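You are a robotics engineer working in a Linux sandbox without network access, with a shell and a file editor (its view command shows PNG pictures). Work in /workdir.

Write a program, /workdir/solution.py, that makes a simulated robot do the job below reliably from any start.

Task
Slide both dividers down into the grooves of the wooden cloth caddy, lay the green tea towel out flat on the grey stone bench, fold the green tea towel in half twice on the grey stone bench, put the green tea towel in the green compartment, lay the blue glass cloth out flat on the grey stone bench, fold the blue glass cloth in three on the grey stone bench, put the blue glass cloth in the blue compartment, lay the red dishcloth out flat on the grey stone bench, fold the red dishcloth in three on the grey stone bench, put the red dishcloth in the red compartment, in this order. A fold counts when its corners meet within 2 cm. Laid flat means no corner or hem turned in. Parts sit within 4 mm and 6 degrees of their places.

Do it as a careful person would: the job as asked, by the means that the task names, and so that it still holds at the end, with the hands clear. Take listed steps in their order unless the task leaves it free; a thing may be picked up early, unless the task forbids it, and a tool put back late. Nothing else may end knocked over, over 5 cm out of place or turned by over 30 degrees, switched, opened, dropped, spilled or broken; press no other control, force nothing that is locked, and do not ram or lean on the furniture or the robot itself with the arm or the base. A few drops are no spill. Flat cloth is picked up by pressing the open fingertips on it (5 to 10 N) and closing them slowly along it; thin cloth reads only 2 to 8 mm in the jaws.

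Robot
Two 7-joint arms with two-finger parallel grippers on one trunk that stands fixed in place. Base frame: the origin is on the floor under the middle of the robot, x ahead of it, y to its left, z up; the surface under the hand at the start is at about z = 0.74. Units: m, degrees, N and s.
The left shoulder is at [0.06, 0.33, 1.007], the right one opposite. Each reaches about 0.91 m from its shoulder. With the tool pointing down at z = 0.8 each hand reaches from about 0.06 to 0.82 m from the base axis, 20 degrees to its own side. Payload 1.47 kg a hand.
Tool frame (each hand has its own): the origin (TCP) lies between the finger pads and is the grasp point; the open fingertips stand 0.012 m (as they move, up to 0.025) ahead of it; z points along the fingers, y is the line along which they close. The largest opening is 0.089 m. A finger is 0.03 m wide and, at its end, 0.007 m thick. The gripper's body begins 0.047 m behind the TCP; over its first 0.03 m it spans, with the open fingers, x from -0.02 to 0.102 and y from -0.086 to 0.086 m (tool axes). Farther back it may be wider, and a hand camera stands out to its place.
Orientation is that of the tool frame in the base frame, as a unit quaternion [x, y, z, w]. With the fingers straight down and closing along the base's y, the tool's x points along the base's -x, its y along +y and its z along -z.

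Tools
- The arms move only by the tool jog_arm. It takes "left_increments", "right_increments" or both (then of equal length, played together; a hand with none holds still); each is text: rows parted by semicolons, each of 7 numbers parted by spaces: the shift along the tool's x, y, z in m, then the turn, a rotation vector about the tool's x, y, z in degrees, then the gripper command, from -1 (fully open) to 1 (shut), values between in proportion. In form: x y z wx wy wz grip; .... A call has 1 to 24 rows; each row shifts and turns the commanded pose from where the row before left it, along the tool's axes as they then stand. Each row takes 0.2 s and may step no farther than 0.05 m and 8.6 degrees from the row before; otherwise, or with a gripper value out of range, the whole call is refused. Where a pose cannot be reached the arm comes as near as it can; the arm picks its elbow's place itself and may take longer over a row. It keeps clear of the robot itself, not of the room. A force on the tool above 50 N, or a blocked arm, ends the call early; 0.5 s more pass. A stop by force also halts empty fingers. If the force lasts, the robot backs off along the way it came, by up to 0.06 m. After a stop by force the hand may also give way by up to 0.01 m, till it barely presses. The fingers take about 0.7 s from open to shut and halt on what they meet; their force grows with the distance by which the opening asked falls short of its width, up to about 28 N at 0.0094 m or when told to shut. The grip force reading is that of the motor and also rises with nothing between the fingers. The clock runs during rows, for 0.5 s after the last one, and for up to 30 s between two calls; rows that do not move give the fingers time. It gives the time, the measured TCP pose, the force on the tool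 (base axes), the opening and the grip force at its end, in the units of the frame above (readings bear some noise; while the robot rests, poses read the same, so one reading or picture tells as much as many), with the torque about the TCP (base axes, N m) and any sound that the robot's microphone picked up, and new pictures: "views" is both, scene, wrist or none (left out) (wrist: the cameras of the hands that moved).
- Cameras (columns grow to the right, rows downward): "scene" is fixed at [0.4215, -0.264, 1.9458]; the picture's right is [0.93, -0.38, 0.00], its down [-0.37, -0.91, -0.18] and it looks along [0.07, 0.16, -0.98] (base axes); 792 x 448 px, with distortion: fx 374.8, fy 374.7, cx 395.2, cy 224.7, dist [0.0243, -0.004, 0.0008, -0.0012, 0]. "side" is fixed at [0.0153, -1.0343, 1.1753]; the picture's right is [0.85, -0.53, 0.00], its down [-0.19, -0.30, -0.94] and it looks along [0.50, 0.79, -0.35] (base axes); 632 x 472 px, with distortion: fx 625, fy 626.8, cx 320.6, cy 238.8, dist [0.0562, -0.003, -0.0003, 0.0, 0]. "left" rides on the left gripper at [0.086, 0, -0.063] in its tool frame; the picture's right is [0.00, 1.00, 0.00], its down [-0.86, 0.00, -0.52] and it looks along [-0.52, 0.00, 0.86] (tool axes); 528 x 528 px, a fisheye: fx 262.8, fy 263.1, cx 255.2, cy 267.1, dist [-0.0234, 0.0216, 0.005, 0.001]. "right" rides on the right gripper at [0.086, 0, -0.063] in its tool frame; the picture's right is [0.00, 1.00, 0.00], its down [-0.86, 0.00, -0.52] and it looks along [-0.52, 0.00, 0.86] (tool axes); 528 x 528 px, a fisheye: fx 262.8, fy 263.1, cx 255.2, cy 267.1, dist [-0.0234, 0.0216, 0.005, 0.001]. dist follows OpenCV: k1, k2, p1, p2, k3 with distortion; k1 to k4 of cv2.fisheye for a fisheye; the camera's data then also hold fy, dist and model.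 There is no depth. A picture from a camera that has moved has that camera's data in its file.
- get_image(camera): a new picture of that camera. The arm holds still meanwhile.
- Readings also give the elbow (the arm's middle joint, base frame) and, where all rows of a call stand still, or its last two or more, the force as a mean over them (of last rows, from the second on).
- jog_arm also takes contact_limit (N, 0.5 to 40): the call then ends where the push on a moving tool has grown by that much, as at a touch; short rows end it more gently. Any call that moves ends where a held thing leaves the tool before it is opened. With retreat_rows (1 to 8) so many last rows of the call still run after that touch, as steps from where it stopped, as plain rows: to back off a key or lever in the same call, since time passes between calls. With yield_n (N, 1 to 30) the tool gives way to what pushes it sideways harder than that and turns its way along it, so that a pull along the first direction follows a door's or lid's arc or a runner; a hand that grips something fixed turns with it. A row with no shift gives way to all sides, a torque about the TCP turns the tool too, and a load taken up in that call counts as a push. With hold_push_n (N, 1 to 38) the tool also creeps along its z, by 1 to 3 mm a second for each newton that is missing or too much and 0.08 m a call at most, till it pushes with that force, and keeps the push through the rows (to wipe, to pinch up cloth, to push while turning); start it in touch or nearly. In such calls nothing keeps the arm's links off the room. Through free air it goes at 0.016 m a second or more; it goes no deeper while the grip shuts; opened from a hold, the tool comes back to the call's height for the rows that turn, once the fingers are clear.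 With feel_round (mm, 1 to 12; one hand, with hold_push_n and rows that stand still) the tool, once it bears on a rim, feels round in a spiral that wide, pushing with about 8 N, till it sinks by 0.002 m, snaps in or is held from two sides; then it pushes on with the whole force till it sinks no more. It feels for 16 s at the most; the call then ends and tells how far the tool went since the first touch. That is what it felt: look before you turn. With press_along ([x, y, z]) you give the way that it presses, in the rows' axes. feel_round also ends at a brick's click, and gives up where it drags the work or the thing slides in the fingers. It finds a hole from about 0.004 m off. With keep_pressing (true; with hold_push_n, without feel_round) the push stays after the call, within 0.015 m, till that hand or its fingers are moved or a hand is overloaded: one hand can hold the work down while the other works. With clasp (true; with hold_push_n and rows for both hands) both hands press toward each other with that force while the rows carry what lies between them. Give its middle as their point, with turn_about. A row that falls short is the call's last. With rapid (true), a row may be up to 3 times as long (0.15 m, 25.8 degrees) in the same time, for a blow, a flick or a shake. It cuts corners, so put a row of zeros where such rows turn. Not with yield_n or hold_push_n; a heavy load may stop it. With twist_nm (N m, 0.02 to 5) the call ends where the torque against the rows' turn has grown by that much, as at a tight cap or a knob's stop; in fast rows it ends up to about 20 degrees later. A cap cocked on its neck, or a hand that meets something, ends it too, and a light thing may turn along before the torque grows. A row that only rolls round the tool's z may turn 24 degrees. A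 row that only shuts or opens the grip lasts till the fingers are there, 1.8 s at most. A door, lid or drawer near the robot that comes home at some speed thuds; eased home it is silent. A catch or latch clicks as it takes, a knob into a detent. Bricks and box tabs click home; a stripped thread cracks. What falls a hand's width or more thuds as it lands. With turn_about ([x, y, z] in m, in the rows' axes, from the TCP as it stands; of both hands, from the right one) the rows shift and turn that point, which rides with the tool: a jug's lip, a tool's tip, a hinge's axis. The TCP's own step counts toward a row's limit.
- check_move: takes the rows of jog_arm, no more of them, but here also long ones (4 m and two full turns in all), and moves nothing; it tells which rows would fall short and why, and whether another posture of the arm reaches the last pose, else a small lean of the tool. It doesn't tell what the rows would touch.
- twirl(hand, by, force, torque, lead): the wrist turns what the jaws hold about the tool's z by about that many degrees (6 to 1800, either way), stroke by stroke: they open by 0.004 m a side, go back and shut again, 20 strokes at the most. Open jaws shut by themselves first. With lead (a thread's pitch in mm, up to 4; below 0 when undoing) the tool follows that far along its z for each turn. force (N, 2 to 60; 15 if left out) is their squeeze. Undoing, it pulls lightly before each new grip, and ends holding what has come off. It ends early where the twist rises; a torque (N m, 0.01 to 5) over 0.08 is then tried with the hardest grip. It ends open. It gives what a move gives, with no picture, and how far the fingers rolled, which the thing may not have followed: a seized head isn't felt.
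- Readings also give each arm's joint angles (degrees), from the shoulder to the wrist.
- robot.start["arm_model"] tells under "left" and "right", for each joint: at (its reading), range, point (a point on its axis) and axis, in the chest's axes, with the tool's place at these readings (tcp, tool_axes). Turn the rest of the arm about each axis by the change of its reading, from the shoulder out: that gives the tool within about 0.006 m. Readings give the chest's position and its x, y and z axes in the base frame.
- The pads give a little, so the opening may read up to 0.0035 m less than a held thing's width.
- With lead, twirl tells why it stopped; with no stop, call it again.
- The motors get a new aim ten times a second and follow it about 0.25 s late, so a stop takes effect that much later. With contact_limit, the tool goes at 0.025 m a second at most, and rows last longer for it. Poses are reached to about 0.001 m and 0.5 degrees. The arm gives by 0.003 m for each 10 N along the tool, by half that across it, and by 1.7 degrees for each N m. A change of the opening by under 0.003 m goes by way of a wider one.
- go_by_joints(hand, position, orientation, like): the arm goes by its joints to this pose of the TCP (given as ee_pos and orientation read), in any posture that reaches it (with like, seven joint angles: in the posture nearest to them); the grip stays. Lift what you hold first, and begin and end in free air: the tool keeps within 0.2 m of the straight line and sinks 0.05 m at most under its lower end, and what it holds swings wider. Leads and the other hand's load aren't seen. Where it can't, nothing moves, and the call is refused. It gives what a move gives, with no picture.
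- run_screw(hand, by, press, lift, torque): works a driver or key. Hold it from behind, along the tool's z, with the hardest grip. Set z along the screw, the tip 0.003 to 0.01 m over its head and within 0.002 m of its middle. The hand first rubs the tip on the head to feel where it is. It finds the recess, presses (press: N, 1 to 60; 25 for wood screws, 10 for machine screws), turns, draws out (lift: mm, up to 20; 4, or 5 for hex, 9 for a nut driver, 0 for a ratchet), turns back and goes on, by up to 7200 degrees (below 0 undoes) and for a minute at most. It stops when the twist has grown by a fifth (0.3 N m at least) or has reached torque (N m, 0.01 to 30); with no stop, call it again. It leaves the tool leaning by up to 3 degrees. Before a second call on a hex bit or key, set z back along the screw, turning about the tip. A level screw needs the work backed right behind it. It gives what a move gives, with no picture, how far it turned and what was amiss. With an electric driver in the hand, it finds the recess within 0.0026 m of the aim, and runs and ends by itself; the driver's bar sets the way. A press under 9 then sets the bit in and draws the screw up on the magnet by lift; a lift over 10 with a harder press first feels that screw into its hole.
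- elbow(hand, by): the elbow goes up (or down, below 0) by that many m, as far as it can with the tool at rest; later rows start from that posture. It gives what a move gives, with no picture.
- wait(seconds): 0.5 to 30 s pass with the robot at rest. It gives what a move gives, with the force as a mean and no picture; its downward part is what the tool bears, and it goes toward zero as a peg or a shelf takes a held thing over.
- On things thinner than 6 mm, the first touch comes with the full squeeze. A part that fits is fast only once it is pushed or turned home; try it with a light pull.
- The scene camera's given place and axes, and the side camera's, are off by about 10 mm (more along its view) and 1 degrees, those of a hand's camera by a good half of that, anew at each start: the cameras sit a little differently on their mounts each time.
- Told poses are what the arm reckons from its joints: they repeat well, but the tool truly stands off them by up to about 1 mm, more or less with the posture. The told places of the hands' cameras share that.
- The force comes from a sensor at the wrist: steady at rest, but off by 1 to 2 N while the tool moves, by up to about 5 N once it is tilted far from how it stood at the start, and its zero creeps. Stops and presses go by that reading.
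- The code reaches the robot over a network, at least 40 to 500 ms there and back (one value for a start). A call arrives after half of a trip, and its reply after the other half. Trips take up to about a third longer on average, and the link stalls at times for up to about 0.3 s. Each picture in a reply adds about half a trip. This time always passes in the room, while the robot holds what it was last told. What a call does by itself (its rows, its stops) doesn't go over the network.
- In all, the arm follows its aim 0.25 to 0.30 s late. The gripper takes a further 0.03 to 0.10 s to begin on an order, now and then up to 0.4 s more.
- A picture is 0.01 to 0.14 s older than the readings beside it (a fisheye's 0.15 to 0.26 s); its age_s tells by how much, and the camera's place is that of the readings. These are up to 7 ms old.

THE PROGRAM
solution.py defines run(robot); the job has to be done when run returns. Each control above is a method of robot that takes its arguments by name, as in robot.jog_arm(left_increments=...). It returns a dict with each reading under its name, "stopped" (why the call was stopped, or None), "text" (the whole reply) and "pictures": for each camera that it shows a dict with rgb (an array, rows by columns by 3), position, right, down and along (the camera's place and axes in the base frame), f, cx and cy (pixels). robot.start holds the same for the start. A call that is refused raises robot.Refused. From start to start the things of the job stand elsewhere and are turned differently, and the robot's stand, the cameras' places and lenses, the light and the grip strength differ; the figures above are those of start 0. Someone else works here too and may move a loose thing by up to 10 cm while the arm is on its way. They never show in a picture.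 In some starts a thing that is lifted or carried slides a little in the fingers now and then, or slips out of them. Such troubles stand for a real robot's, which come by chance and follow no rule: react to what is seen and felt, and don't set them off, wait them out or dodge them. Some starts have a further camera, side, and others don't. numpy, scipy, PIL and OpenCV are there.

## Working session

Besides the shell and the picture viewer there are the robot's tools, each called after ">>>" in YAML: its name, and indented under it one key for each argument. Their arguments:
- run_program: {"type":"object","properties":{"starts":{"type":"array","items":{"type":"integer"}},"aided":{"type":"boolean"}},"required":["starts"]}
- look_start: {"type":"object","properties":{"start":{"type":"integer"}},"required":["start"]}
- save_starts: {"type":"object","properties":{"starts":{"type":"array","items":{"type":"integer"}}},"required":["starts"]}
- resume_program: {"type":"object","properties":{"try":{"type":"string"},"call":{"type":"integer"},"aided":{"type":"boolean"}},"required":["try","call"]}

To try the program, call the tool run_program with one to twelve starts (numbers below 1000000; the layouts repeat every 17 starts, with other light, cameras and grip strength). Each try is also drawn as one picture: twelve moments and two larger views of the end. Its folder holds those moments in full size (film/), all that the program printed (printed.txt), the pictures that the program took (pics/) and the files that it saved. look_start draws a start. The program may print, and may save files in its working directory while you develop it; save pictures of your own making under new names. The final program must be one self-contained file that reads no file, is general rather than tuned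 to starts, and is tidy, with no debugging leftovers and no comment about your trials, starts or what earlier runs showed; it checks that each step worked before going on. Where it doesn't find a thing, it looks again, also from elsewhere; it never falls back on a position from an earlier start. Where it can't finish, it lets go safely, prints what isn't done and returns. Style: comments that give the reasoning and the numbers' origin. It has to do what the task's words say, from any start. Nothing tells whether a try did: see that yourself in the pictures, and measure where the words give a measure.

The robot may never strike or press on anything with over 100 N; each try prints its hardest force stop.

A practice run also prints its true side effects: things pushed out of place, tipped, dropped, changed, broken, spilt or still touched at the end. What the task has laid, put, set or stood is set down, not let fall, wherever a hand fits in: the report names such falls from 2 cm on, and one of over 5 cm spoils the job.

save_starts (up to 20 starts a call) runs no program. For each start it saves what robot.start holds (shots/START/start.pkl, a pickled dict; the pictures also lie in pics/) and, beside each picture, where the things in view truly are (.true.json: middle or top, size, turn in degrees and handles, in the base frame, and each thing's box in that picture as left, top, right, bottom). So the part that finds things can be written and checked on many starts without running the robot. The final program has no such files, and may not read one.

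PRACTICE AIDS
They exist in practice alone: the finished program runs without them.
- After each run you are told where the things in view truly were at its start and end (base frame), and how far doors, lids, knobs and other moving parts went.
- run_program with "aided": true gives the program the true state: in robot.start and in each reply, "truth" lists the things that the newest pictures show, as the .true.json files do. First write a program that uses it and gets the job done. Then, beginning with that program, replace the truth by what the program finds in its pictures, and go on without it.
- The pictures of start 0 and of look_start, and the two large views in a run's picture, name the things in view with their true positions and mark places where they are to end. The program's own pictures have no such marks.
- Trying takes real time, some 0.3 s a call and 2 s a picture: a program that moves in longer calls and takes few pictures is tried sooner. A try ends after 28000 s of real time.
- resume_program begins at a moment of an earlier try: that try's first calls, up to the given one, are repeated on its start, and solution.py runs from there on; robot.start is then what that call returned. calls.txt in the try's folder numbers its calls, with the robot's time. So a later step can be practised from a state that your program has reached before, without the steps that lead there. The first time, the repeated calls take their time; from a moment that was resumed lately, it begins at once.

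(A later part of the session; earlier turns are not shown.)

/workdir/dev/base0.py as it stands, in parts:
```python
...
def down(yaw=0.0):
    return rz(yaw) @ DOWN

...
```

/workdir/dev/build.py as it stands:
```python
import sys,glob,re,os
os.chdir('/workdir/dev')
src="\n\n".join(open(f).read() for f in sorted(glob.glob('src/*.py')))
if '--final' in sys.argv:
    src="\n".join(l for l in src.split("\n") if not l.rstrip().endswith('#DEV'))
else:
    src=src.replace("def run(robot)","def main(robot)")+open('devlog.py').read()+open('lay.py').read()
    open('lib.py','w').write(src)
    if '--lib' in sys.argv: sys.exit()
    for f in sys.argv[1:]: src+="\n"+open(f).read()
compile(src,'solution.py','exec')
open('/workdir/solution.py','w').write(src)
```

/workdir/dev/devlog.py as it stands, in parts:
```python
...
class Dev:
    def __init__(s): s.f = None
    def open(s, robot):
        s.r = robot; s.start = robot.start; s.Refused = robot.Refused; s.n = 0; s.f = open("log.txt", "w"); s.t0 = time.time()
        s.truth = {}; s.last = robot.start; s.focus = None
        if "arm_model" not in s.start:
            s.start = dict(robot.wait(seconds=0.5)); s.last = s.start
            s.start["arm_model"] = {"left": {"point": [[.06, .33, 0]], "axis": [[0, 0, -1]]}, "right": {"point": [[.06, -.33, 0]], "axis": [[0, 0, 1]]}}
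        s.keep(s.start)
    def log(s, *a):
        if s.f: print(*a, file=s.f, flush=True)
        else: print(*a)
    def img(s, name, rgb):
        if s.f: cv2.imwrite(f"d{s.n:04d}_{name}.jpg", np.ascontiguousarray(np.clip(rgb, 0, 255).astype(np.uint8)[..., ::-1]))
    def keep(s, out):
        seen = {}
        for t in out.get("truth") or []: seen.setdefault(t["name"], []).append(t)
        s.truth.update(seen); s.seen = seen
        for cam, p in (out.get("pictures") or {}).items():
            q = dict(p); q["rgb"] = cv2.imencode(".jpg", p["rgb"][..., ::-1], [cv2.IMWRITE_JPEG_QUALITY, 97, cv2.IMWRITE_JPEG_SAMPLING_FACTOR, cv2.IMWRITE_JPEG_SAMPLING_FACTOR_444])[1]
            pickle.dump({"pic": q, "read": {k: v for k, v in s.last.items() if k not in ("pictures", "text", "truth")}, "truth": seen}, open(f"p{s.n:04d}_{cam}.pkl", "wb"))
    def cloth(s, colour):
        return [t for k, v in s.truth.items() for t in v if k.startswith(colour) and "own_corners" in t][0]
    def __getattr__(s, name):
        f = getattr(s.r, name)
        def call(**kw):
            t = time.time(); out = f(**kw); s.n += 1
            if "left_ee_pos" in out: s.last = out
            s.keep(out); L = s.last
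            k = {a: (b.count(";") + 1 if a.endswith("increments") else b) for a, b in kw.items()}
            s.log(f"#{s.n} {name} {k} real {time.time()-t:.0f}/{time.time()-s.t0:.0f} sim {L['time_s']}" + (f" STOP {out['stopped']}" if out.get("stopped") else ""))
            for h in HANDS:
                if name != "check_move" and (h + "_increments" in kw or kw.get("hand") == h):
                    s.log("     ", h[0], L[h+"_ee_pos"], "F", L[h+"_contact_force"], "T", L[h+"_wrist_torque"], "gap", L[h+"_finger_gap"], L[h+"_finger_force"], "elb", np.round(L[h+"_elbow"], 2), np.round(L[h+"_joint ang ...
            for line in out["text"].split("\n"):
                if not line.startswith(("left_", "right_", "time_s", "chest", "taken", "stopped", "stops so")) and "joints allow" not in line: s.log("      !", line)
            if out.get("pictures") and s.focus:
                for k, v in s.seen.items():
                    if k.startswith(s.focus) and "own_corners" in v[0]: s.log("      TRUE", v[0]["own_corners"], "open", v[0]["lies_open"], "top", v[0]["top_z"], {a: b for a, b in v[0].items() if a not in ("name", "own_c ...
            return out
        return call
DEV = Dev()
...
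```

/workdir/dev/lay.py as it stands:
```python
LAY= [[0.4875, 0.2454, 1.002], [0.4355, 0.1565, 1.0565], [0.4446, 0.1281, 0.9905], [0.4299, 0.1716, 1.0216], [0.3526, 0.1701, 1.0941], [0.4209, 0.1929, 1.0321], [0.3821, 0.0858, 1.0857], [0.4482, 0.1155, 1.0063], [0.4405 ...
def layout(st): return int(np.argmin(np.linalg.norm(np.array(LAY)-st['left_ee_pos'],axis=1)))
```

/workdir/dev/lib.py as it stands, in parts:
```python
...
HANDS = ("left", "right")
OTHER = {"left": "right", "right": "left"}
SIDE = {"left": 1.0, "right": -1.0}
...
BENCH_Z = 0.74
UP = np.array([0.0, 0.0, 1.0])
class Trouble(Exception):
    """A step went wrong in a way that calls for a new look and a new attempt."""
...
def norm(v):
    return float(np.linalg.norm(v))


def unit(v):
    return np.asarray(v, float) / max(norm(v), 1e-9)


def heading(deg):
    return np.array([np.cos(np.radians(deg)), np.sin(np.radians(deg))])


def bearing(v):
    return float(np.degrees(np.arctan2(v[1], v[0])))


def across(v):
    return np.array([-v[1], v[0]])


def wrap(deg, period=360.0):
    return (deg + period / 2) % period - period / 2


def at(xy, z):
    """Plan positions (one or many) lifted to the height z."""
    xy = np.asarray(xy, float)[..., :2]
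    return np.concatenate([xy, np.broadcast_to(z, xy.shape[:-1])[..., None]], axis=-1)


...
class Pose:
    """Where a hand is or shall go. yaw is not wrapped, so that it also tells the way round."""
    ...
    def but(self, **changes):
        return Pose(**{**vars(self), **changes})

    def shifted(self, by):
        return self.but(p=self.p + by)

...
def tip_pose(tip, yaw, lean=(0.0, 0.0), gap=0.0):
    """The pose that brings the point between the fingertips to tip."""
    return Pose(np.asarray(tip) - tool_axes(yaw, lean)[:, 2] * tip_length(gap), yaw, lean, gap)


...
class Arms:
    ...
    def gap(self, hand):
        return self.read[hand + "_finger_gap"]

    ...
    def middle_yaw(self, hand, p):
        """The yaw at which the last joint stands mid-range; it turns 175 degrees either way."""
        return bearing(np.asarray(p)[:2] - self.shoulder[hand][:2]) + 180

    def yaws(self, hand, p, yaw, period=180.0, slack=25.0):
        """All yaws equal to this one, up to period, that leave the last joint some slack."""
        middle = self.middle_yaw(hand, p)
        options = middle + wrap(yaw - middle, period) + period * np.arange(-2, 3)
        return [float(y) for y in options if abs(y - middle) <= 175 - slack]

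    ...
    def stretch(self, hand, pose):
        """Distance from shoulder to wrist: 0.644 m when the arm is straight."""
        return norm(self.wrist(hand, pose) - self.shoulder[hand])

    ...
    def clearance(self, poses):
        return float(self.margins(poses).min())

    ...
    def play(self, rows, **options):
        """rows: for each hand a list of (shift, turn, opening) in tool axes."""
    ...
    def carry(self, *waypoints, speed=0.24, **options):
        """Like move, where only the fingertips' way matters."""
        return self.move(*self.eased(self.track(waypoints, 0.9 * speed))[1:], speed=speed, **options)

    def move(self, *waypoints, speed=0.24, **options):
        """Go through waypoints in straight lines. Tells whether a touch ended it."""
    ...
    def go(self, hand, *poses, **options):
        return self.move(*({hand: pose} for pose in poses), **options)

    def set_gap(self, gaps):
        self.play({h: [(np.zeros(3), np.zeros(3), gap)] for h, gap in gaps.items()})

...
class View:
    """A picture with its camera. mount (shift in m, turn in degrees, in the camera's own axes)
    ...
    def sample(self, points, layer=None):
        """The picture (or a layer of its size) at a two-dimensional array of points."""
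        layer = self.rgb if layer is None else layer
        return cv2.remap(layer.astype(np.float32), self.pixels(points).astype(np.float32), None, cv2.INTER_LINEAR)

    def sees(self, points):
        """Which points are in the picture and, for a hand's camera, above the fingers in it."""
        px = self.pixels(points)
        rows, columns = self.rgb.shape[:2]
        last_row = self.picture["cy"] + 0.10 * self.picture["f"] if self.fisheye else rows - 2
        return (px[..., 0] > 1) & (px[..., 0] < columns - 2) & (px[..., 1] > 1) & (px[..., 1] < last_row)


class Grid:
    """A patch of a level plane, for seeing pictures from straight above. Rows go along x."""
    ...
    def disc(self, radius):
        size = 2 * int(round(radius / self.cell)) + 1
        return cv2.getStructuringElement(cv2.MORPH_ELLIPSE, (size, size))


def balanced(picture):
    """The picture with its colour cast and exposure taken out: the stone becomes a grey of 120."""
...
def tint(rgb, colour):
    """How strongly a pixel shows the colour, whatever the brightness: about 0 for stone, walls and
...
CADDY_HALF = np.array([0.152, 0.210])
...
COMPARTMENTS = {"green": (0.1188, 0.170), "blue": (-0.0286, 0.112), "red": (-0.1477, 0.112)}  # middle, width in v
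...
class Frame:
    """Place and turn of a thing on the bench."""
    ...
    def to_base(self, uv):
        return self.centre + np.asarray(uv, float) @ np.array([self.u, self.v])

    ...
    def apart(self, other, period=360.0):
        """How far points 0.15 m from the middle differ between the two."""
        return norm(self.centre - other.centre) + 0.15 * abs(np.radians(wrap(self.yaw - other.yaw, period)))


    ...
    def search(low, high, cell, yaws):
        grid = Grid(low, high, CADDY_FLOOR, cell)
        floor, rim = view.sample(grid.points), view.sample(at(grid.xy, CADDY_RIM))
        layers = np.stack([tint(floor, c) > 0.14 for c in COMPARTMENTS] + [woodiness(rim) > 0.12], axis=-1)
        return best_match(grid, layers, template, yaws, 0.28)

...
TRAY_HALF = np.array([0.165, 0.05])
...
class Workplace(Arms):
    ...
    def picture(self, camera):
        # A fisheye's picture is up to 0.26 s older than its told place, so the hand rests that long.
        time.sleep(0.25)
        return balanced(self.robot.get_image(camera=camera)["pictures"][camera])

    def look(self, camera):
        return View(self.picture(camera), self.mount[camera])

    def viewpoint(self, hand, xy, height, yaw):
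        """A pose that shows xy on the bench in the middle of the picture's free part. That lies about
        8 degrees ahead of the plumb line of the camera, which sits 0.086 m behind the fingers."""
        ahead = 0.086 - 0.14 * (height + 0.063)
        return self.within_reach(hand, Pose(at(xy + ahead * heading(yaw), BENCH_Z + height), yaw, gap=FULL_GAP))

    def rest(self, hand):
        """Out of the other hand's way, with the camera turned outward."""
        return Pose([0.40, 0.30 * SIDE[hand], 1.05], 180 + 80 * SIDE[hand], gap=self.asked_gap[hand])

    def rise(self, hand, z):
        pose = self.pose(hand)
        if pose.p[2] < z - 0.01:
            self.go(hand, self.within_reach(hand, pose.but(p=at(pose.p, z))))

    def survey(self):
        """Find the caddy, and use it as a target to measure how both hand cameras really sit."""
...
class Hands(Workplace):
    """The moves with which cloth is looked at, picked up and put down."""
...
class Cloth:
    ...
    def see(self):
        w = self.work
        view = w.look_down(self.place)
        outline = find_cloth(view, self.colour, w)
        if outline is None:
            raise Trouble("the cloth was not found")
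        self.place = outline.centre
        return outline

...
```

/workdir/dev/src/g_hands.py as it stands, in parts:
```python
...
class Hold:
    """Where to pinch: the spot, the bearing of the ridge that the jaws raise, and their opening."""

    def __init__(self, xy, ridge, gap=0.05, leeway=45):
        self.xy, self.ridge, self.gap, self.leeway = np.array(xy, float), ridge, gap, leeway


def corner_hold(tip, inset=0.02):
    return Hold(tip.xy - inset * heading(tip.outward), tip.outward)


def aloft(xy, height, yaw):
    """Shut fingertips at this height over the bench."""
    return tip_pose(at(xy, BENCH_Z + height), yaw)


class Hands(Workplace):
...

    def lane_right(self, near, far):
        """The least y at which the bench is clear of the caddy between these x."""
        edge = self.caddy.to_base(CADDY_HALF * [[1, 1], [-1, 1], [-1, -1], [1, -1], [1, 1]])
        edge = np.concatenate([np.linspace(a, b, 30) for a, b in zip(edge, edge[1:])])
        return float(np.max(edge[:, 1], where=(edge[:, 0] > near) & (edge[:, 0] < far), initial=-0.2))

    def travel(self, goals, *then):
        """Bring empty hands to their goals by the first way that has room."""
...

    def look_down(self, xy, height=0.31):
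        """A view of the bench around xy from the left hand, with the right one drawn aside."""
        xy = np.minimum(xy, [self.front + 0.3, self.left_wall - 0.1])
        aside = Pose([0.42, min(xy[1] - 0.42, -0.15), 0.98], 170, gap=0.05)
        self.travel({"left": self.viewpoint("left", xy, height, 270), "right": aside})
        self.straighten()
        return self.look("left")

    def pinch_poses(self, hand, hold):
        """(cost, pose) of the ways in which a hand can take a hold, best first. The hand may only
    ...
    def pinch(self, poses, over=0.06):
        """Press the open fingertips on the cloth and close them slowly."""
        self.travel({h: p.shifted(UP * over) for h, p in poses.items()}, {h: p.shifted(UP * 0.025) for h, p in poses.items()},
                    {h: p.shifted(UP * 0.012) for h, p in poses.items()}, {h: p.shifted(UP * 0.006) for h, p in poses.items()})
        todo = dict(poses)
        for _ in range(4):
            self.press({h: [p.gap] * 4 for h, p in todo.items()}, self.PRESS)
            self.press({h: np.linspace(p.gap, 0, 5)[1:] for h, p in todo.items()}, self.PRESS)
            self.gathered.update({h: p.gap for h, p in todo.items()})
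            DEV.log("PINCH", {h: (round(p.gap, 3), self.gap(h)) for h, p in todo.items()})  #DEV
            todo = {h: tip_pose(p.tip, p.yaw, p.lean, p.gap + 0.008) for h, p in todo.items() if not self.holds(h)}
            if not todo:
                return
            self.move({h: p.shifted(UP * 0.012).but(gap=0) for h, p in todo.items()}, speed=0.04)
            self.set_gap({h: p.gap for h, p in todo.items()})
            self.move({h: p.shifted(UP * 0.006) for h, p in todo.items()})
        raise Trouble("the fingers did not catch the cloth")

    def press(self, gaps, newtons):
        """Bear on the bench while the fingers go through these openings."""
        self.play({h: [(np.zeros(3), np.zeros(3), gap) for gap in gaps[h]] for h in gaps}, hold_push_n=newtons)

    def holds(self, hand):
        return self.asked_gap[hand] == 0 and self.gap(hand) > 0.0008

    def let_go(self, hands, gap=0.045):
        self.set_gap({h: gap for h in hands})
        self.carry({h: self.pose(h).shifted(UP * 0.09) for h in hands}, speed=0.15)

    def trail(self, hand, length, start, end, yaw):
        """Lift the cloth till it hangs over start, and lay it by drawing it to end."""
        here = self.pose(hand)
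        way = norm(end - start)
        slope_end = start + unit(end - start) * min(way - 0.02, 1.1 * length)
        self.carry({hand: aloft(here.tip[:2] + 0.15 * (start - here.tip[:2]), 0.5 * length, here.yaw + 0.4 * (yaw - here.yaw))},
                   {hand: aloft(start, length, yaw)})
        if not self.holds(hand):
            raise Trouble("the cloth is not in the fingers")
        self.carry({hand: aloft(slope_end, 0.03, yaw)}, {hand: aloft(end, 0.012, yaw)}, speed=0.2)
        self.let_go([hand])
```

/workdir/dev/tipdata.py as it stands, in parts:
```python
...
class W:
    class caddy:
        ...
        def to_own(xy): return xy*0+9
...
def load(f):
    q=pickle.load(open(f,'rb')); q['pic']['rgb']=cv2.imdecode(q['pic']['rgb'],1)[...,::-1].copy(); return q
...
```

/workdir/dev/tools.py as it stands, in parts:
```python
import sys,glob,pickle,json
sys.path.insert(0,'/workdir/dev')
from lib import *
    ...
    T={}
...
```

```bash
cd /workdir/dev; cat > src/d_outline.py <<'E'
# ---------------------------------------------------------------- seeing cloth

CLOTH_SIZE = {"green": (0.40, 0.28), "blue": (0.24, 0.24), "red": (0.24, 0.24)}


class Tip:
    """A convex corner of a silhouette. outward is the bearing of its bisector, out of the cloth, and
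    trust the chance that it is one of the cloth's own corners and not the end of a crease."""

    def __init__(self, xy, outward, angle=90.0, trust=1.0):
        self.xy, self.outward, self.angle, self.trust = np.array(xy, float), outward, angle, trust


def fit_line(points):
    """A point on the best line through the points, and its direction from the first to the last."""
    middle = points.mean(axis=0)
    direction = np.linalg.svd(points - middle, full_matrices=False)[2][0]
    return middle, direction * np.sign(direction @ (points[-1] - points[0]))


def crossing(first, second):
    (p, a), (q, b) = first, second
    return p + a * np.linalg.lstsq(np.column_stack([a, -b]), q - p, rcond=None)[0][0]


class Outline:
    """A cloth's silhouette on the bench."""

    def __init__(self, view, colour, rough, shown):
        self.view, self.colour = view, colour
        self.grid = grid = Grid(rough.min(axis=0) - 0.03, rough.max(axis=0) + 0.03, BENCH_Z + 0.003, 0.001)
        self.rgb = view.sample(grid.points)
        self.dye = tint(cv2.GaussianBlur(self.rgb, (0, 0), 1.0), colour) * shown(grid)
        dyed = (self.dye > 0.4 * np.median(self.dye[self.dye > 0.14])).astype(np.uint8)
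        # Closing bridges the white lines of the pattern.
        closed = cv2.morphologyEx(cv2.medianBlur(dyed, 3), cv2.MORPH_CLOSE, grid.disc(0.009))
        border = max(cv2.findContours(closed, cv2.RETR_EXTERNAL, cv2.CHAIN_APPROX_NONE)[0], key=cv2.contourArea)
        self.mask = cv2.drawContours(np.zeros_like(closed), [border], 0, 1, -1)
        self.area = float(self.mask.sum()) * grid.cell ** 2
        self.inside = grid.xy[::4, ::4][self.mask[::4, ::4] > 0]
        self.centre = self.inside.mean(axis=0)
        self.whole = bool(view.sees(grid.points)[cv2.dilate(self.mask, grid.disc(0.008)) > 0].all())
        rim = ndimage.gaussian_filter1d(grid.low + border[:, 0, ::-1] * grid.cell, 1.5, axis=0, mode="wrap")
        if cv2.contourArea(rim.astype(np.float32), oriented=True) < 0:
            rim = rim[::-1]
        way = np.r_[0, np.cumsum(np.linalg.norm(np.diff(rim, axis=0), axis=1))]
        self.rim = np.column_stack([np.interp(np.arange(0, way[-1], 0.001), way, c) for c in rim.T])  # anticlockwise, 1 mm apart
        self.slope = (np.gradient(self.dye, axis=0) + 1j * np.gradient(self.dye, axis=1)) * cv2.erode(self.mask, grid.disc(0.003))
        self.tips = self.find_tips()

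    def along_weave(self, xy, direction):
        """Near 1 where the pattern at xy runs along or square to direction, as it does at a hem."""
        slope = self.slope[np.linalg.norm(self.grid.xy - xy, axis=-1) < 0.022] / complex(*direction)
        strength = np.abs(slope) ** 2
        return float((strength * np.cos(4 * np.angle(slope))).sum() / (strength.sum() + 0.03))

    def find_tips(self):
        rim = self.rim
        before, after = rim - np.roll(rim, 20, axis=0), np.roll(rim, -20, axis=0) - rim
        bend = np.degrees(np.arctan2(before[:, 0] * after[:, 1] - before[:, 1] * after[:, 0], (before * after).sum(axis=1)))
        tips = []
        for i in np.flatnonzero((bend == ndimage.maximum_filter1d(bend, 31, mode="wrap")) & (bend > 35)):
            edges = [fit_line(rim[(i + sign * np.arange(4, 28)) % len(rim)]) for sign in (-1, 1)]
            apex = crossing(*edges)
            if norm(apex - rim[i]) > 0.008:
                apex = rim[i]
            (_, a), (_, b) = edges
            angle = np.degrees(np.arccos(np.clip(a @ b, -1, 1)))
            # A crease through a hem makes an angle above 90 degrees, with one edge askew to the weave,
            # and it lies nearer to the middle than the corner that it hides.
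            odds = ((90 - angle) / 20 + 1.6 * sum(self.along_weave(p + 0.008 * d, d) for p, d in edges)
                    + 3.5 * (norm(apex - self.centre) / np.sqrt(self.area) - 0.9))
            tips.append(Tip(apex, bearing(-a - b), angle, 1 / (1 + np.exp(-odds))))
        return tips


class Quad:
    """The four straight sides that fit an outline best. Its corners go anticlockwise from the near right one."""

    def __init__(self, outline):
        rim = outline.rim
        corners = cv2.boxPoints(cv2.minAreaRect((rim * 1000).astype(np.float32))) / 1000
        corners = np.array(sorted(corners, key=lambda c: bearing(c - outline.centre)), float)
        for _ in range(2):
            ends = [np.linalg.norm(rim - c, axis=1).argmin() for c in corners]
            runs = [np.roll(rim, -a, axis=0)[:max((b - a) % len(rim), 10)] for a, b in zip(ends, np.roll(ends, -1))]
            runs = [run[len(run) // 10:-len(run) // 10] for run in runs]
            lines = [fit_line(run) for run in runs]
            corners = np.array([crossing(lines[i - 1], lines[i]) for i in range(4)])
        self.corners = corners
        self.sides = np.roll(corners, -1, axis=0) - corners
        self.lengths = np.linalg.norm(self.sides, axis=1)
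        self.waviness = max(np.abs((run - p) @ across(d)).max() for run, (p, d) in zip(runs, lines))
        self.missing = np.array([np.linalg.norm(rim - c, axis=1).min() for c in corners])  # of each corner's point
        self.tips = [Tip(corners[i], bearing(unit(self.sides[i - 1]) - unit(self.sides[i]))) for i in range(4)]


def find_cloth(view, colour, work):
    """The outline of a cloth on the bench, or None where too little of it shows."""
    def shown(grid):
        beside_caddy = (np.abs(work.caddy.to_own(grid.xy)) > CADDY_HALF).any(axis=-1)
        if work.tray:
            beside_caddy &= (np.abs(work.tray.to_own(grid.xy)) > TRAY_HALF + 0.015).any(axis=-1)
        return view.sees(grid.points) & beside_caddy & (grid.xy[..., 0] > work.front)

    grid = Grid((work.front, -1.25), (work.back + 0.03, work.left_wall + 0.03), BENCH_Z, 0.004)
    near = np.linalg.norm(grid.xy - view.position[:2], axis=-1) < 1.3 * (view.position[2] - BENCH_Z)
    dyed = ((tint(view.sample(grid.points), colour) > 0.16) & shown(grid) & near).astype(np.uint8)
    blobs = cv2.morphologyEx(cv2.medianBlur(dyed, 3), cv2.MORPH_CLOSE, grid.disc(0.016))
    count, labels, stats, _ = cv2.connectedComponentsWithStats(blobs)
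    if count < 2 or stats[1:, cv2.CC_STAT_AREA].max() * grid.cell ** 2 < 0.003:
        return None
    return Outline(view, colour, grid.xy[labels == 1 + stats[1:, cv2.CC_STAT_AREA].argmax()], shown)
E
python3 - <<'E'
p='src/g_hands.py'; s=open(p).read()
s=s.replace("def __init__(self, xy, ridge, gap=0.05, leeway=45):","def __init__(self, xy, ridge, gap=0.04, leeway=22):")
s=s.replace('''def corner_hold(tip, inset=0.02):
    return Hold(tip.xy - inset * heading(tip.outward), tip.outward)
''','''def corner_hold(tip, leeway=22):
    """A ridge along the bisector can be smoothed out again, whereas one across it leaves a dog's ear."""
    return Hold(tip.xy - 0.024 * heading(tip.outward), tip.outward, leeway=leeway)
''')
a=s.index("        todo = dict(poses)")
s=s[:a]+'''        todo = dict(poses)
        for _ in range(3):
            self.press({h: [p.gap] * 4 for h, p in todo.items()}, self.PRESS)
            # Rubbing on the bench can halt the fingers, and they then squeeze only 9.4 mm farther.
            # So the order to shut comes when they are all but there.
            self.press({h: [0.65 * p.gap, 0.3 * p.gap, 0.0035, 0] for h, p in todo.items()}, self.PRESS)
            DEV.log("PINCH", {h: (round(p.gap, 3), self.gap(h), self.read[h + "_finger_force"]) for h, p in todo.items()})  #DEV
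            slack = [h for h in todo if self.holds(h) and self.read[h + "_finger_force"] < 15]
            if slack:
                self.press({h: [self.gap(h) + 0.002, 0] for h in slack}, 3)
                DEV.log("SLACK", {h: (self.gap(h), self.read[h + "_finger_force"]) for h in slack})  #DEV
            self.gathered.update({h: p.gap for h, p in todo.items()})
            todo = {h: tip_pose(p.tip, p.yaw, p.lean, p.gap + 0.008) for h, p in todo.items() if not self.holds(h)}
            if not todo:
                return
            self.move({h: p.shifted(UP * 0.008).but(gap=0) for h, p in todo.items()})
            self.set_gap({h: p.gap for h, p in todo.items()})
        raise Trouble("the fingers did not catch the cloth")

    def press(self, gaps, newtons):
        """Bear on the bench while the fingers go through these openings."""
        self.play({h: [(np.zeros(3), np.zeros(3), gap) for gap in gaps[h]] for h in gaps}, hold_push_n=newtons)

    def holds(self, hand):
        return self.asked_gap[hand] == 0 and self.gap(hand) > 0.0008

    def check_hold(self, hands):
        if not all(self.holds(h) for h in hands):
            raise Trouble("the cloth has left the fingers")

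    def let_go(self, hands, gap=0.04):
        self.set_gap({h: gap for h in hands})
        self.back_off(hands)

    def smooth_off(self, hands):
        """Undo a pinch: the cloth keeps its creases unless the fingers rub them out as they open."""
        self.press({h: [0] * 5 + [0.5 * self.gathered[h], self.gathered[h] + 0.012] for h in hands}, 4)
        self.back_off(hands)

    def back_off(self, hands):
        self.carry({h: self.pose(h).shifted(UP * 0.07) for h in hands}, speed=0.15)

    def trail(self, poses_at, length, start, end):
        """Lay down what hangs by this length over start, drawing it to end.

        The way down is flattest where the foot lands, so that the foot is dragged out and not run over.
        """
        along = unit(end - start)
        way = [(start + 0.02 * along, length), (start + 0.11 * along, length - 0.045), (end - 0.04 * along, 0.02), (end, 0.004)]
        self.carry(*(poses_at(xy, height) for xy, height in way), speed=0.18)

    def put_down(self):
        """After a mishap: set down whatever is in the fingers, well inside the bench's edges."""
        for hand in HANDS:
            if self.asked_gap[hand] == 0 and not self.holds(hand):
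                self.set_gap({hand: 0.04})
        now = {h: self.pose(h) for h in HANDS if self.holds(h)}
        if not now:
            return
        tips = np.array([pose.tip for pose in now.values()])
        if tips[:, 2].max() > BENCH_Z + 0.02:
            inward = np.maximum([self.front + 0.16, self.lane_right() + 0.06] - tips[:, :2].min(axis=0), 0)
            self.carry({h: p.shifted(at(inward, 0)) for h, p in now.items()},
                       {h: aloft(p.tip[:2] + inward, 0.01, p.yaw) for h, p in now.items()}, speed=0.15)
        self.smooth_off(now)
'''
s=s.replace('''    def lane_right(self, near, far):
        """The least y at which the bench is clear of the caddy between these x."""
        edge = self.caddy.to_base(CADDY_HALF * [[1, 1], [-1, 1], [-1, -1], [1, -1], [1, 1]])
        edge = np.concatenate([np.linspace(a, b, 30) for a, b in zip(edge, edge[1:])])
        return float(np.max(edge[:, 1], where=(edge[:, 0] > near) & (edge[:, 0] < far), initial=-0.2))
''','''    def lane_right(self):
        """The lane is the free bench that both hands reach: from this y, beside the caddy, to the wall."""
        return float(self.caddy.to_base(CADDY_HALF * [[1, 1], [-1, 1], [-1, -1], [1, -1]])[:, 1].max())

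    def lane_middle(self, width):
        """The best y for the middle of something this wide: as near to the robot's middle as there is room."""
        least, most = self.lane_right() + 0.05 + width / 2, self.left_wall - 0.07 - width / 2
        return max(least, 0.03) if least < most else (least + most) / 2
''')
open(p,'w').write(s)
E
cat > src/h_cloth.py <<'E'
# ---------------------------------------------------------------- laying a cloth flat

class Cloth:
    def __init__(self, work, colour):
        self.work, self.colour = work, colour
        self.long, self.short = CLOTH_SIZE[colour]
        self.diagonal = float(np.hypot(self.long, self.short))
        self.place = np.array([work.front + 0.28, 0.27])

    def see(self):
        w = self.work
        for height in (0.31, 0.34, 0.38):
            outline = find_cloth(w.look_down(self.place, height), self.colour, w)
            if outline is None:
                raise Trouble("the cloth was not found")
            self.place = (outline.rim.min(axis=0) + outline.rim.max(axis=0)) / 2
            if outline.whole:
                break
        return outline

    def lies_open(self, quad):
        """Whether all four hems are out: straight, and as far apart as the cloth is wide and long."""
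        sizes = np.sort([quad.lengths[::2], quad.lengths[1::2]], axis=0)
        return quad.waviness < 0.009 and np.abs(sizes - [[self.short], [self.long]]).max() < 0.02

    def lies_ready(self, quad):
        """Whether it lies with a long hem facing the robot, and where both hands can work on it."""
        w = self.work
        low, high = quad.corners.min(axis=0), quad.corners.max(axis=0)
        return (abs(quad.lengths[1] - self.long) < 0.04 and abs(bearing(quad.sides[0])) < 15 and low[0] > max(w.front + 0.015, 0.29)
                and high[0] < 0.42 + self.short and low[1] > w.lane_right() + 0.015
                and (low[1] + high[1]) / 2 < w.lane_middle(self.long) + 0.035)

    def lay_flat(self):
        best, stalls = 0.0, 0
        for _ in range(12):
            outline = self.see()
            quad, fill = Quad(outline), outline.area / (self.long * self.short)
            stalls, best = (0, fill) if fill > best + 0.05 else (stalls + 1, max(best, fill))
            is_open, ears = self.lies_open(quad), np.flatnonzero(quad.missing > 0.007)
            DEV.state(self, outline, quad, fill, stalls)  #DEV
            try:
                if is_open and self.lies_ready(quad) and not len(ears):
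                    return quad
                if is_open and len(ears) and stalls % 2 == 0:
                    for ear in ears:
                        self.stroke_out(quad.tips[ear])
                elif is_open and not len(ears):
                    self.lay_by_two(outline, quad.tips, False, squaring=True) or self.lay_by_one(outline.tips)
                elif stalls > 3 or not self.lay_by_two(outline, outline.tips, stalls == 2, sideways=stalls % 2 == 1):
                    self.lay_by_one(outline.tips)
                    best = 0.0
            except Trouble as trouble:
                DEV.log("TROUBLE", trouble)  #DEV
                self.work.put_down()
        raise Trouble("it would not lie flat")

    def stroke_out(self, tip):
        """Turn out a dog's ear: one finger holds the cloth down while the other slides off over the corner."""
        w = self.work
        outward = heading(tip.outward)
        hold = Hold(tip.xy - 0.015 * outward, tip.outward + 90, 0.06)
        options = [(cost + w.stretch(hand, pose), hand, pose) for hand in HANDS for cost, pose in w.pinch_poses(hand, hold)[:1]]
        if not options:
            return
        _, hand, end = min(options, key=lambda option: option[0])
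        DEV.log("STROKE", hand, tip.xy)  #DEV
        begin = tip_pose(end.tip - at(0.03 * outward, 0), end.yaw, end.lean)
        w.travel({hand: begin.shifted(UP * 0.05), OTHER[hand]: w.aside(OTHER[hand], tip.xy)}, {hand: begin.shifted(UP * 0.006)})
        w.press({hand: [0] * 4}, 4)
        w.go(hand, end.shifted(w.pose(hand).p - begin.p), speed=0.03, hold_push_n=4)
        w.back_off([hand])

    def take_tip(self, hand, tips):
        """Pinch the likeliest corner that this hand reaches; gives the corner's bearing less the hand's yaw."""
        w = self.work
        options = [(0.12 * cost - tip.trust, pose, tip) for tip in tips
                   if tip.xy[0] > w.front + 0.012 and corner_hold(tip).xy[0] > w.front + 0.025
                   for cost, pose in w.pinch_poses(hand, corner_hold(tip, 45))[:1]]
        if not options:
            return None
        _, pose, tip = min(options, key=lambda option: option[0])
        DEV.log("ONE", hand, tip.xy, round(tip.trust, 2))  #DEV
        w.travel({OTHER[hand]: w.aside(OTHER[hand], tip.xy)})
        w.pinch({hand: pose})
        return tip.outward - pose.yaw

    def lay_by_one(self, tips):
        """Hung from any point and drawn across the lane, a cloth trails one of its own corners."""
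        w = self.work
        offset = self.take_tip("left", tips)
        if offset is None:
            raise Trouble("no edge of the cloth is within reach")
        length, y = self.diagonal - 0.045, w.lane_middle(0.2)
        start = np.array([w.front + 0.09, y])
        end = np.array([w.back - 0.08, min(y + 0.7 * length, w.left_wall - 0.13)])
        end = start + unit(end - start) * min(norm(end - start), length + 0.12)
        here = w.pose("left")
        yaw = min(w.yaws("left", (start + end) / 2, bearing(end - start) - offset + 180 * DEV.flip, 360, -6), key=lambda y: abs(y - here.yaw))
        w.carry({"left": aloft(here.tip[:2] + 0.15 * (start - here.tip[:2]), 0.6 * length, here.yaw + 0.4 * (yaw - here.yaw))},
                {"left": aloft(start, length + 0.04, yaw)})
        w.check_hold(["left"])
        self.place = (start + end) / 2
        w.trail(lambda xy, height: {"left": aloft(xy, height, yaw)}, length, start, end)
        w.let_go(["left"]) if DEV.flip else w.smooth_off(["left"])

    def pair_plan(self, holds, extra_cost=lambda hand, pose: 0.0):
        """(cost, poses) of the cheapest way to take {hand: Hold} with room between the hands, or None."""
        w = self.work
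        options = {h: sorted(((c + extra_cost(h, p), p) for c, p in w.pinch_poses(h, holds[h])), key=lambda x: x[0])[:20] for h in HANDS}
        pairs = sorted(((a + b, {"left": p, "right": q}) for a, p in options["left"] for b, q in options["right"]), key=lambda x: x[0])
        return next(((cost, poses) for cost, poses in pairs[:120] if w.clearance(poses) > 0.004), None)

    def lay_by_two(self, outline, tips, turn_over, sideways=False, squaring=False):
        """Hang the cloth between both hands, draw it taut and lay it down. Tells whether two tips lent themselves to it."""
        w = self.work
        tips = [t for t in tips if t.xy[0] > w.front + 0.008 and corner_hold(t).xy[0] > w.front + 0.022]
        pairs = []
        for left in tips:
            for right in tips:
                line = left.xy - right.xy
                if 0.11 < norm(line) < self.diagonal - 0.05 and abs(wrap(bearing(line) - 90)) < 115:
                    behind = np.mean((outline.inside - right.xy) @ across(unit(line)) < 0)
                    # Best are two own corners with all the cloth on one side of their line.
                    merit = (left.trust + right.trust - 2 * min(behind, 1 - behind) + norm(line) / self.long * (5 if squaring else 0.6)
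                             + (0.5 if squaring else 0.15) * behind + sideways * 0.7 * abs(unit(line)[0]))
                    pairs.append((merit, {"left": left, "right": right}, 1.0 if behind > 0.5 else -1.0))
        plans = []
        for merit, pair, body in sorted(pairs, key=lambda p: -p[0])[:8]:
            turn = wrap(90 - bearing(pair["left"].xy - pair["right"].xy))
            # In the air each corner shall point as it will on the bench.
            turns = {h: turn + np.clip(wrap(bearing([-body, SIDE[h]]) - pair[h].outward - turn), -50, 50) for h in HANDS}
            plan = self.pair_plan({h: corner_hold(pair[h]) for h in HANDS}, lambda h, pose: max(
                abs(pose.yaw + turns[h] - w.middle_yaw(h, [0.45, w.lane_middle(self.long) + SIDE[h] * self.long / 2])) - 140, 0) / 12)
            if plan:
                plans.append((merit - 0.08 * plan[0], plan[1], turns, turn, body, pair))
        if not plans or max(p[0] for p in plans) < 0.9:
            return False
        merit, poses, turns, turn, body, pair = max(plans, key=lambda p: p[0])
        DEV.log("TWO", round(merit, 2), [(t.xy, round(t.trust, 2)) for t in pair.values()], "turn", round(turn), "body", body, "over", turn_over)  #DEV
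        w.pinch(poses)
        held = np.array([w.pose(h).tip[:2] for h in HANDS])
        span = norm(held[0] - held[1]) - 0.012

        def both(centre, height, part=1.0):
            half = heading(90 - turn * (1 - part)) * span / 2
            return {h: aloft(centre + SIDE[h] * half, height, poses[h].yaw + part * turns[h]) for h in HANDS}

        def run(length):
            near = np.clip(w.back - 0.23 - length, w.front + 0.06, max(w.front + 0.06, 0.34))
            ends = np.array([[min(near + length + 0.16, w.back - 0.07), 0], [near, 0]]) + [0, w.lane_middle(self.long)]
            return ends if (body > 0) != turn_over else ends[::-1]

        # A corner leaves the jaws level, so the cloth hangs 45 mm less than it is long.
        length = self.short - 0.045
        origin, start = held.mean(axis=0), run(length)[0]
        w.carry(*(both(origin + part * (start - origin), (length + 0.045) * min(1, 0.25 + 1.2 * part), part)
                  for part in np.linspace(0.1, 1, 6)))
        w.check_hold(HANDS)
        span = max(self.long + 0.01, span + 0.02)
        w.carry(both(start, length + 0.045), contact_limit=3)
        span = norm(w.pose("left").tip - w.pose("right").tip) - 0.008
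        DEV.log("SPAN", round(span + 0.008, 3))  #DEV
        if span < self.long - 0.09 or min(t.trust for t in pair.values()) < 0.5:
            length = self.long - 0.03
        start, end = run(length)
        w.carry(both(start, length + 0.045))
        self.place = (start + 2 * end) / 3
        w.trail(both, length, start, end)
        w.let_go(HANDS) if turn_over else w.smooth_off(HANDS)
        return True
E
python3 - <<'E'
p='/workdir/dev/src/g_hands.py'; s=open(p).read()
s=s.replace('''        aside = Pose([0.42, min(xy[1] - 0.42, -0.15), 0.98], 170, gap=0.05)
        self.travel({"left": self.viewpoint("left", xy, height, 270), "right": aside})
''','''        self.travel({"left": self.viewpoint("left", xy, height, 270), "right": self.aside("right", xy)})
''')
s=s.replace('''    def look_down(''','''    def aside(self, hand, xy):
        """Where a hand waits while the other one works at xy."""
        if hand == "right":
            return Pose([0.42, min(xy[1] - 0.42, -0.25), 0.98], 170, gap=0.04)
        if xy[1] < self.left_wall - 0.42:
            return Pose([0.44, self.left_wall - 0.13, 1.03], 265, gap=0.04)
        return Pose([0.36, self.left_wall - 0.13, 1.3], 255, gap=0.04)

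    def look_down(''')
open(p,'w').write(s)
p='/workdir/dev/devlog.py'; s=open(p).read()
s=s.replace('''    def __getattr__(s, name):''','''    flip = 0
    def draw(s, o, name="", quad=None, text=""):
        im = np.ascontiguousarray(np.clip(o.rgb * 1.25, 0, 255).astype(np.uint8)); P = lambda p: tuple(int(np.clip(v, -999, 999)) for v in ((np.array(p)[:2] - o.grid.low) / o.grid.cell)[::-1])
        for t in o.tips: cv2.putText(im, str(int(t.trust * 9.99)), np.array(P(t.xy + 0.014 * heading(t.outward))) + [-4, 4], 0, 0.45, (0, 0, 0))
        if quad:
            for c in quad.corners: cv2.circle(im, P(c), 1, (255, 255, 0), -1)
        if s.truth:
            for c in s.cloth(o.colour)["own_corners"]: cv2.circle(im, P(c), 3, (0, 255, 255), 1)
        cv2.putText(im, text, (2, im.shape[0] - 4), 0, 0.45, (0, 0, 0)); s.img(o.colour + name, im)
    def state(s, c, o, quad, fill, stalls):
        T = s.cloth(c.colour) if s.truth else {"lies_open": None}
        s.log("STATE", s.n, c.colour, "fill", round(fill, 2), "true", T["lies_open"], "stalls", stalls, *(["len", (quad.lengths * 1000).round().astype(int), "wav", round(quad.waviness * 1000), "miss", (quad.missing * 1000).round().astype(int), "open", c.lies_open(quad), "ready", c.lies_ready(quad)] if fill > 0.8 else []))
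        s.draw(o, "", quad if fill > 0.8 else None, f"{fill:.2f} {T['lies_open']}")
    def __getattr__(s, name):''')
s=s.replace('''"truth": seen}, open''','''"truth": seen, "mount": s.work and s.work.mount}, open''').replace("    def __init__(s): s.f = None","    work = None\n    def __init__(s): s.f = None")
open(p,'w').write(s)
E
python3 - <<'E'
import glob,re,numpy as np,json
best=np.zeros(6)
for f in glob.glob('/workdir/runs/*/log.txt'):
    for l in open(f):
        m=re.search(r'TRUE (\[\[.*?\]\])',l)
        if m:
            C=np.array(json.loads(m[1])); d=np.array([np.linalg.norm(C[i]-C[j]) for i,j in ((0,1),(1,2),(2,3),(3,0),(0,2),(1,3))]); best=np.maximum(best,d)
print(best)
E
cat > t.py <<'E'
from tipdata import *
for f in sorted(glob.glob('../runs/009_*/d*green.jpg')):
    m=re.match(r'(.*)/d(\d+)_(red|green|blue)',f); g=glob.glob(f'{m[1]}/p{m[2]}_*.pkl'); q=load(g[0]); T=q['truth']['green tea towel'][0]
    if T['lies_open']>0.3:
        W.front=.2;W.back=.9;W.left_wall=.6; o=Outline(View(balanced(q['pic'])),'green',np.array([[.25,.05],[.85,.55]]),lambda g:True); print(o.area/T['lies_open'])
E
python3 build.py --lib; python3 t.py
```

```text
[0.25454469 0.29696633 0.27376084 0.36634547 0.46007825 0.33060702]
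0.10097499999999998
0.10195254237288136
```

```bash
cd /workdir/dev; sed -i 's/"green": (0.40, 0.28)/"green": (0.385, 0.26)/' src/d_outline.py; python3 - <<'E'
from tools import *
L=[]
for s in range(17):
    T=truth(s); c=T['wooden cloth caddy'][0]; b=T['grey stone bench'][0]
    g=lambda t:list(t.get('centre') or t.get('middle') or t.get('top'))[:2]
    k=[x for x in c if 'turn' in x or 'yaw' in x][0]
    L.append(g(c)+[c[k]])
open('lay.py','w').write(f"LAY={L}\ndef layout(w): return int(np.argmin([w.caddy.apart(Frame(*l)) for l in LAY]))\n")
E
cat >> src/h_cloth.py <<'E'

    def park(self, y):
        """Clear the lane: put the cloth on the free bench beyond the tray, with one corner trailing."""
        w = self.work
        for _ in range(4):
            tips = self.see().tips
            if self.take_tip("right", tips) is not None:
                break
            self.lay_by_one(tips)
        else:
            raise Trouble("the right hand does not reach it")
        self.ferry(np.array([w.front + 0.27, y]), np.array([w.front + 0.11, y]), 150)

    def ferry(self, start, end, yaw):
        """Take the cloth that the right hand has pinched over the caddy, and trail it from start to end."""
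        w = self.work
        here, length = w.pose("right"), self.diagonal - 0.045
        # Straight up first, so that it drags no neighbour along.
        lifted = here.tip[:2] + 0.05 * unit(w.shoulder["right"][:2] - here.tip[:2])
        lifted[0] = max(lifted[0], w.front + 0.12)
        w.carry({"right": aloft(lifted, length + 0.02, (here.yaw + yaw) / 2)})
        w.check_hold(["right"])
        w.carry(*({"right": aloft(xy, length + 0.09, yaw)} for xy in (lifted + 0.1 * (start - lifted), start)))
        self.place = (start + end) / 2
        w.trail(lambda xy, height: {"right": aloft(xy, height, yaw)}, length, start, end)
        w.let_go(["right"])
        w.rise("right", 0.95)
E
cat > e8.py <<'E'
def truth(c): return np.array(DEV.cloth(c.colour)["own_corners"])
VARS=[("G",0,0),("G",30,0),("B",0,0),("B",0,80),("B",30,0),("G",30,0)]
def variant(V,corner,go,inward):
    b=unit(go+inward)
    return {"B":Hold(corner+0.022*b,bearing(b),0.036,0),"G":Hold(corner+0.0*go+0.028*inward,bearing(go),0.038,0)}[V]
def arc(w,shifts,lean,yaw,layers=1):
    now={h:w.pose(h) for h in shifts}; way=[]
    for a in np.linspace(0,np.pi,9)[1:]:
        f=(1-np.cos(a))/2
        way.append({h:tip_pose(at(p.tip[:2]+f*shifts[h],BENCH_Z+0.004+f*(0.006*layers+lean/5000)+0.33*norm(shifts[h])*np.sin(a)),p.yaw-f*yaw*SIDE[h]*np.sign(shifts[h][0]),p.lean*(1-f)-unit(shifts[h])*lean*f) for h,p in now.items()})
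    w.carry(*way,speed=0.12); DEV.log("END",{h:w.pose(h).lean.round() for h in shifts}); w.picture("left"); w.let_go(list(shifts),0.03)
def fold2h(w,c,R,L,toR,toL,var):
    V,lean,yaw=var; go=unit(toR-R+toL-L); C0=truth(c); ids=[int(np.linalg.norm(C0[:,:2]-p,axis=1).argmin()) for p in (R,L)]
    poses=c.pair_plan({"right":variant(V,R,go,unit(L-R)),"left":variant(V,L,go,unit(R-L))})[1]; w.pinch(poses)
    less=0.025 if V=="B" else 0.01
    arc(w,{"right":toR-R-less*go,"left":toL-L-less*go},lean,yaw)
    o=c.see(); C=truth(c); ax=np.array([go,across(go)]); rest=[i for i in range(4) if i not in ids]
    err=[np.r_[ax@(C[i,:2]-q[:2]),C[i,2]-.741].dot(1000).round().astype(int).tolist() for i,q in ((ids[0],toR),(ids[1],toL),(rest[0],C0[rest[0]]),(rest[1],C0[rest[1]]))]
    q=Quad(o); DEV.log("RESULT",var,err,(q.lengths*1000).round()); DEV.draw(o,"_"+"".join(map(str,var)),q,str(err[:2]).replace(" ","")); return o,q
def stow(w,c,q):
    k=int(q.lengths.argmax()); centre=q.corners.mean(axis=0); axis=bearing(q.sides[k]-q.sides[k-2])
    pose=w.pinch_poses("right",Hold(centre,axis,0.07 if c.colour=="green" else 0.05,0))[0][1]
    w.travel({"left":w.aside("left",centre)}); w.pinch({"right":pose}); w.carry({"right":aloft(centre,0.15,pose.yaw)},speed=0.1); w.picture("right"); w.picture("scene")
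    goal=w.caddy.to_base([0,COMPARTMENTS[c.colour][0]]); yaw=pose.yaw+wrap(w.caddy.yaw-pose.yaw,180)
    w.carry({"right":aloft(goal,0.15,yaw)},{"right":aloft(goal,0.016,yaw)},speed=0.12); w.smooth_off(["right"])
    w.go("right",w.viewpoint("right",goal,0.2,yaw)); v=w.look("right"); g=Grid(goal-0.17,goal+0.17,0.75,0.001); DEV.img("stowed",v.sample(g.points))
    DEV.log("STOWED",(np.column_stack([w.caddy.to_own(truth(c))-[0,COMPARTMENTS[c.colour][0]],truth(c)[:,2]-.745])*1000).round().astype(int).tolist())
def main(robot):
    w=DEV.work=Hands(robot); w.survey(); L=layout(w); colour=["green","blue","red"][L%3]; DEV.flip=(L//3)%2; DEV.log("STATE layout",L,colour,"flip",DEV.flip)
    for k,other in enumerate(c for c in ("red","blue","green") if c!=colour): DEV.focus=other; Cloth(w,other).park(-1.0+0.2*k)
    DEV.focus=colour; c=Cloth(w,colour)
    if colour=="green":
        NR,FR,FL,NL=c.lay_flat().corners; o,q=fold2h(w,c,FR,FL,NR,NL,VARS[(L//3)%5]); NR,FR,FL,NL=q.corners
        m=(NL+FL)/2; shift=(NR+FR)/2-m; go=unit(shift)
        pose=min(w.pinch_poses("left",Hold(m+0.003*go,bearing(go),0.05,0)),key=lambda o:norm(o[1].lean-20*go))[1]
        w.pinch({"left":pose}); arc(w,{"left":shift-0.01*go},40,0,2)
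        o=c.see(); q=Quad(o); C=truth(c); DEV.log("RESULT2",((C-C.mean(axis=0))*1000).round().astype(int).tolist()); DEV.draw(o,"_q",q)
    else:
        for r in range(3):
            NR,FR,FL,NL=c.lay_flat().corners; o,q=fold2h(w,c,FR,FL,FR+(NR-FR)*2/3,FL+(NL-FL)*2/3,VARS[(L+2*r)%5])
            if r==2 or time.time()-DEV.t0>1100: break
            c.lay_by_two(o,[q.tips[0],q.tips[3]],False)
        NR,FR,FL,NL=q.corners; o,q=fold2h(w,c,NR,NL,FR,FL,VARS[(L+1)%5])
    stow(w,c,q)
E
python3 build.py e8.py; for s in 35 38 40; do python3 fake.py 9 $s | tail -4; grep -E "^(STATE|ONE|TWO|SPAN|RESULT|TROUBLE|NO ROOM|STROKE)" /tmp/fk/log.txt | cut -c1-200; done
```

```text
  File "/workdir/solution.py", line 1143, in see
    raise Trouble("the cloth was not found")
<run_path>.Trouble: the cloth was not found

STATE layout 1 blue flip 0
ONE right [0.4742 0.2423] 0.74
ONE left [0.7416 0.3105] 0.8
ONE right [0.5348 0.1072] 0.53
  File "/workdir/solution.py", line 1143, in see
    raise Trouble("the cloth was not found")
<run_path>.Trouble: the cloth was not found

STATE layout 4 blue flip 1
ONE right [0.5351 0.3091] 0.7
  File "/workdir/solution.py", line 1143, in see
    raise Trouble("the cloth was not found")
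<run_path>.Trouble: the cloth was not found

STATE layout 6 green flip 0
ONE right [0.5283 0.305 ] 0.85
```

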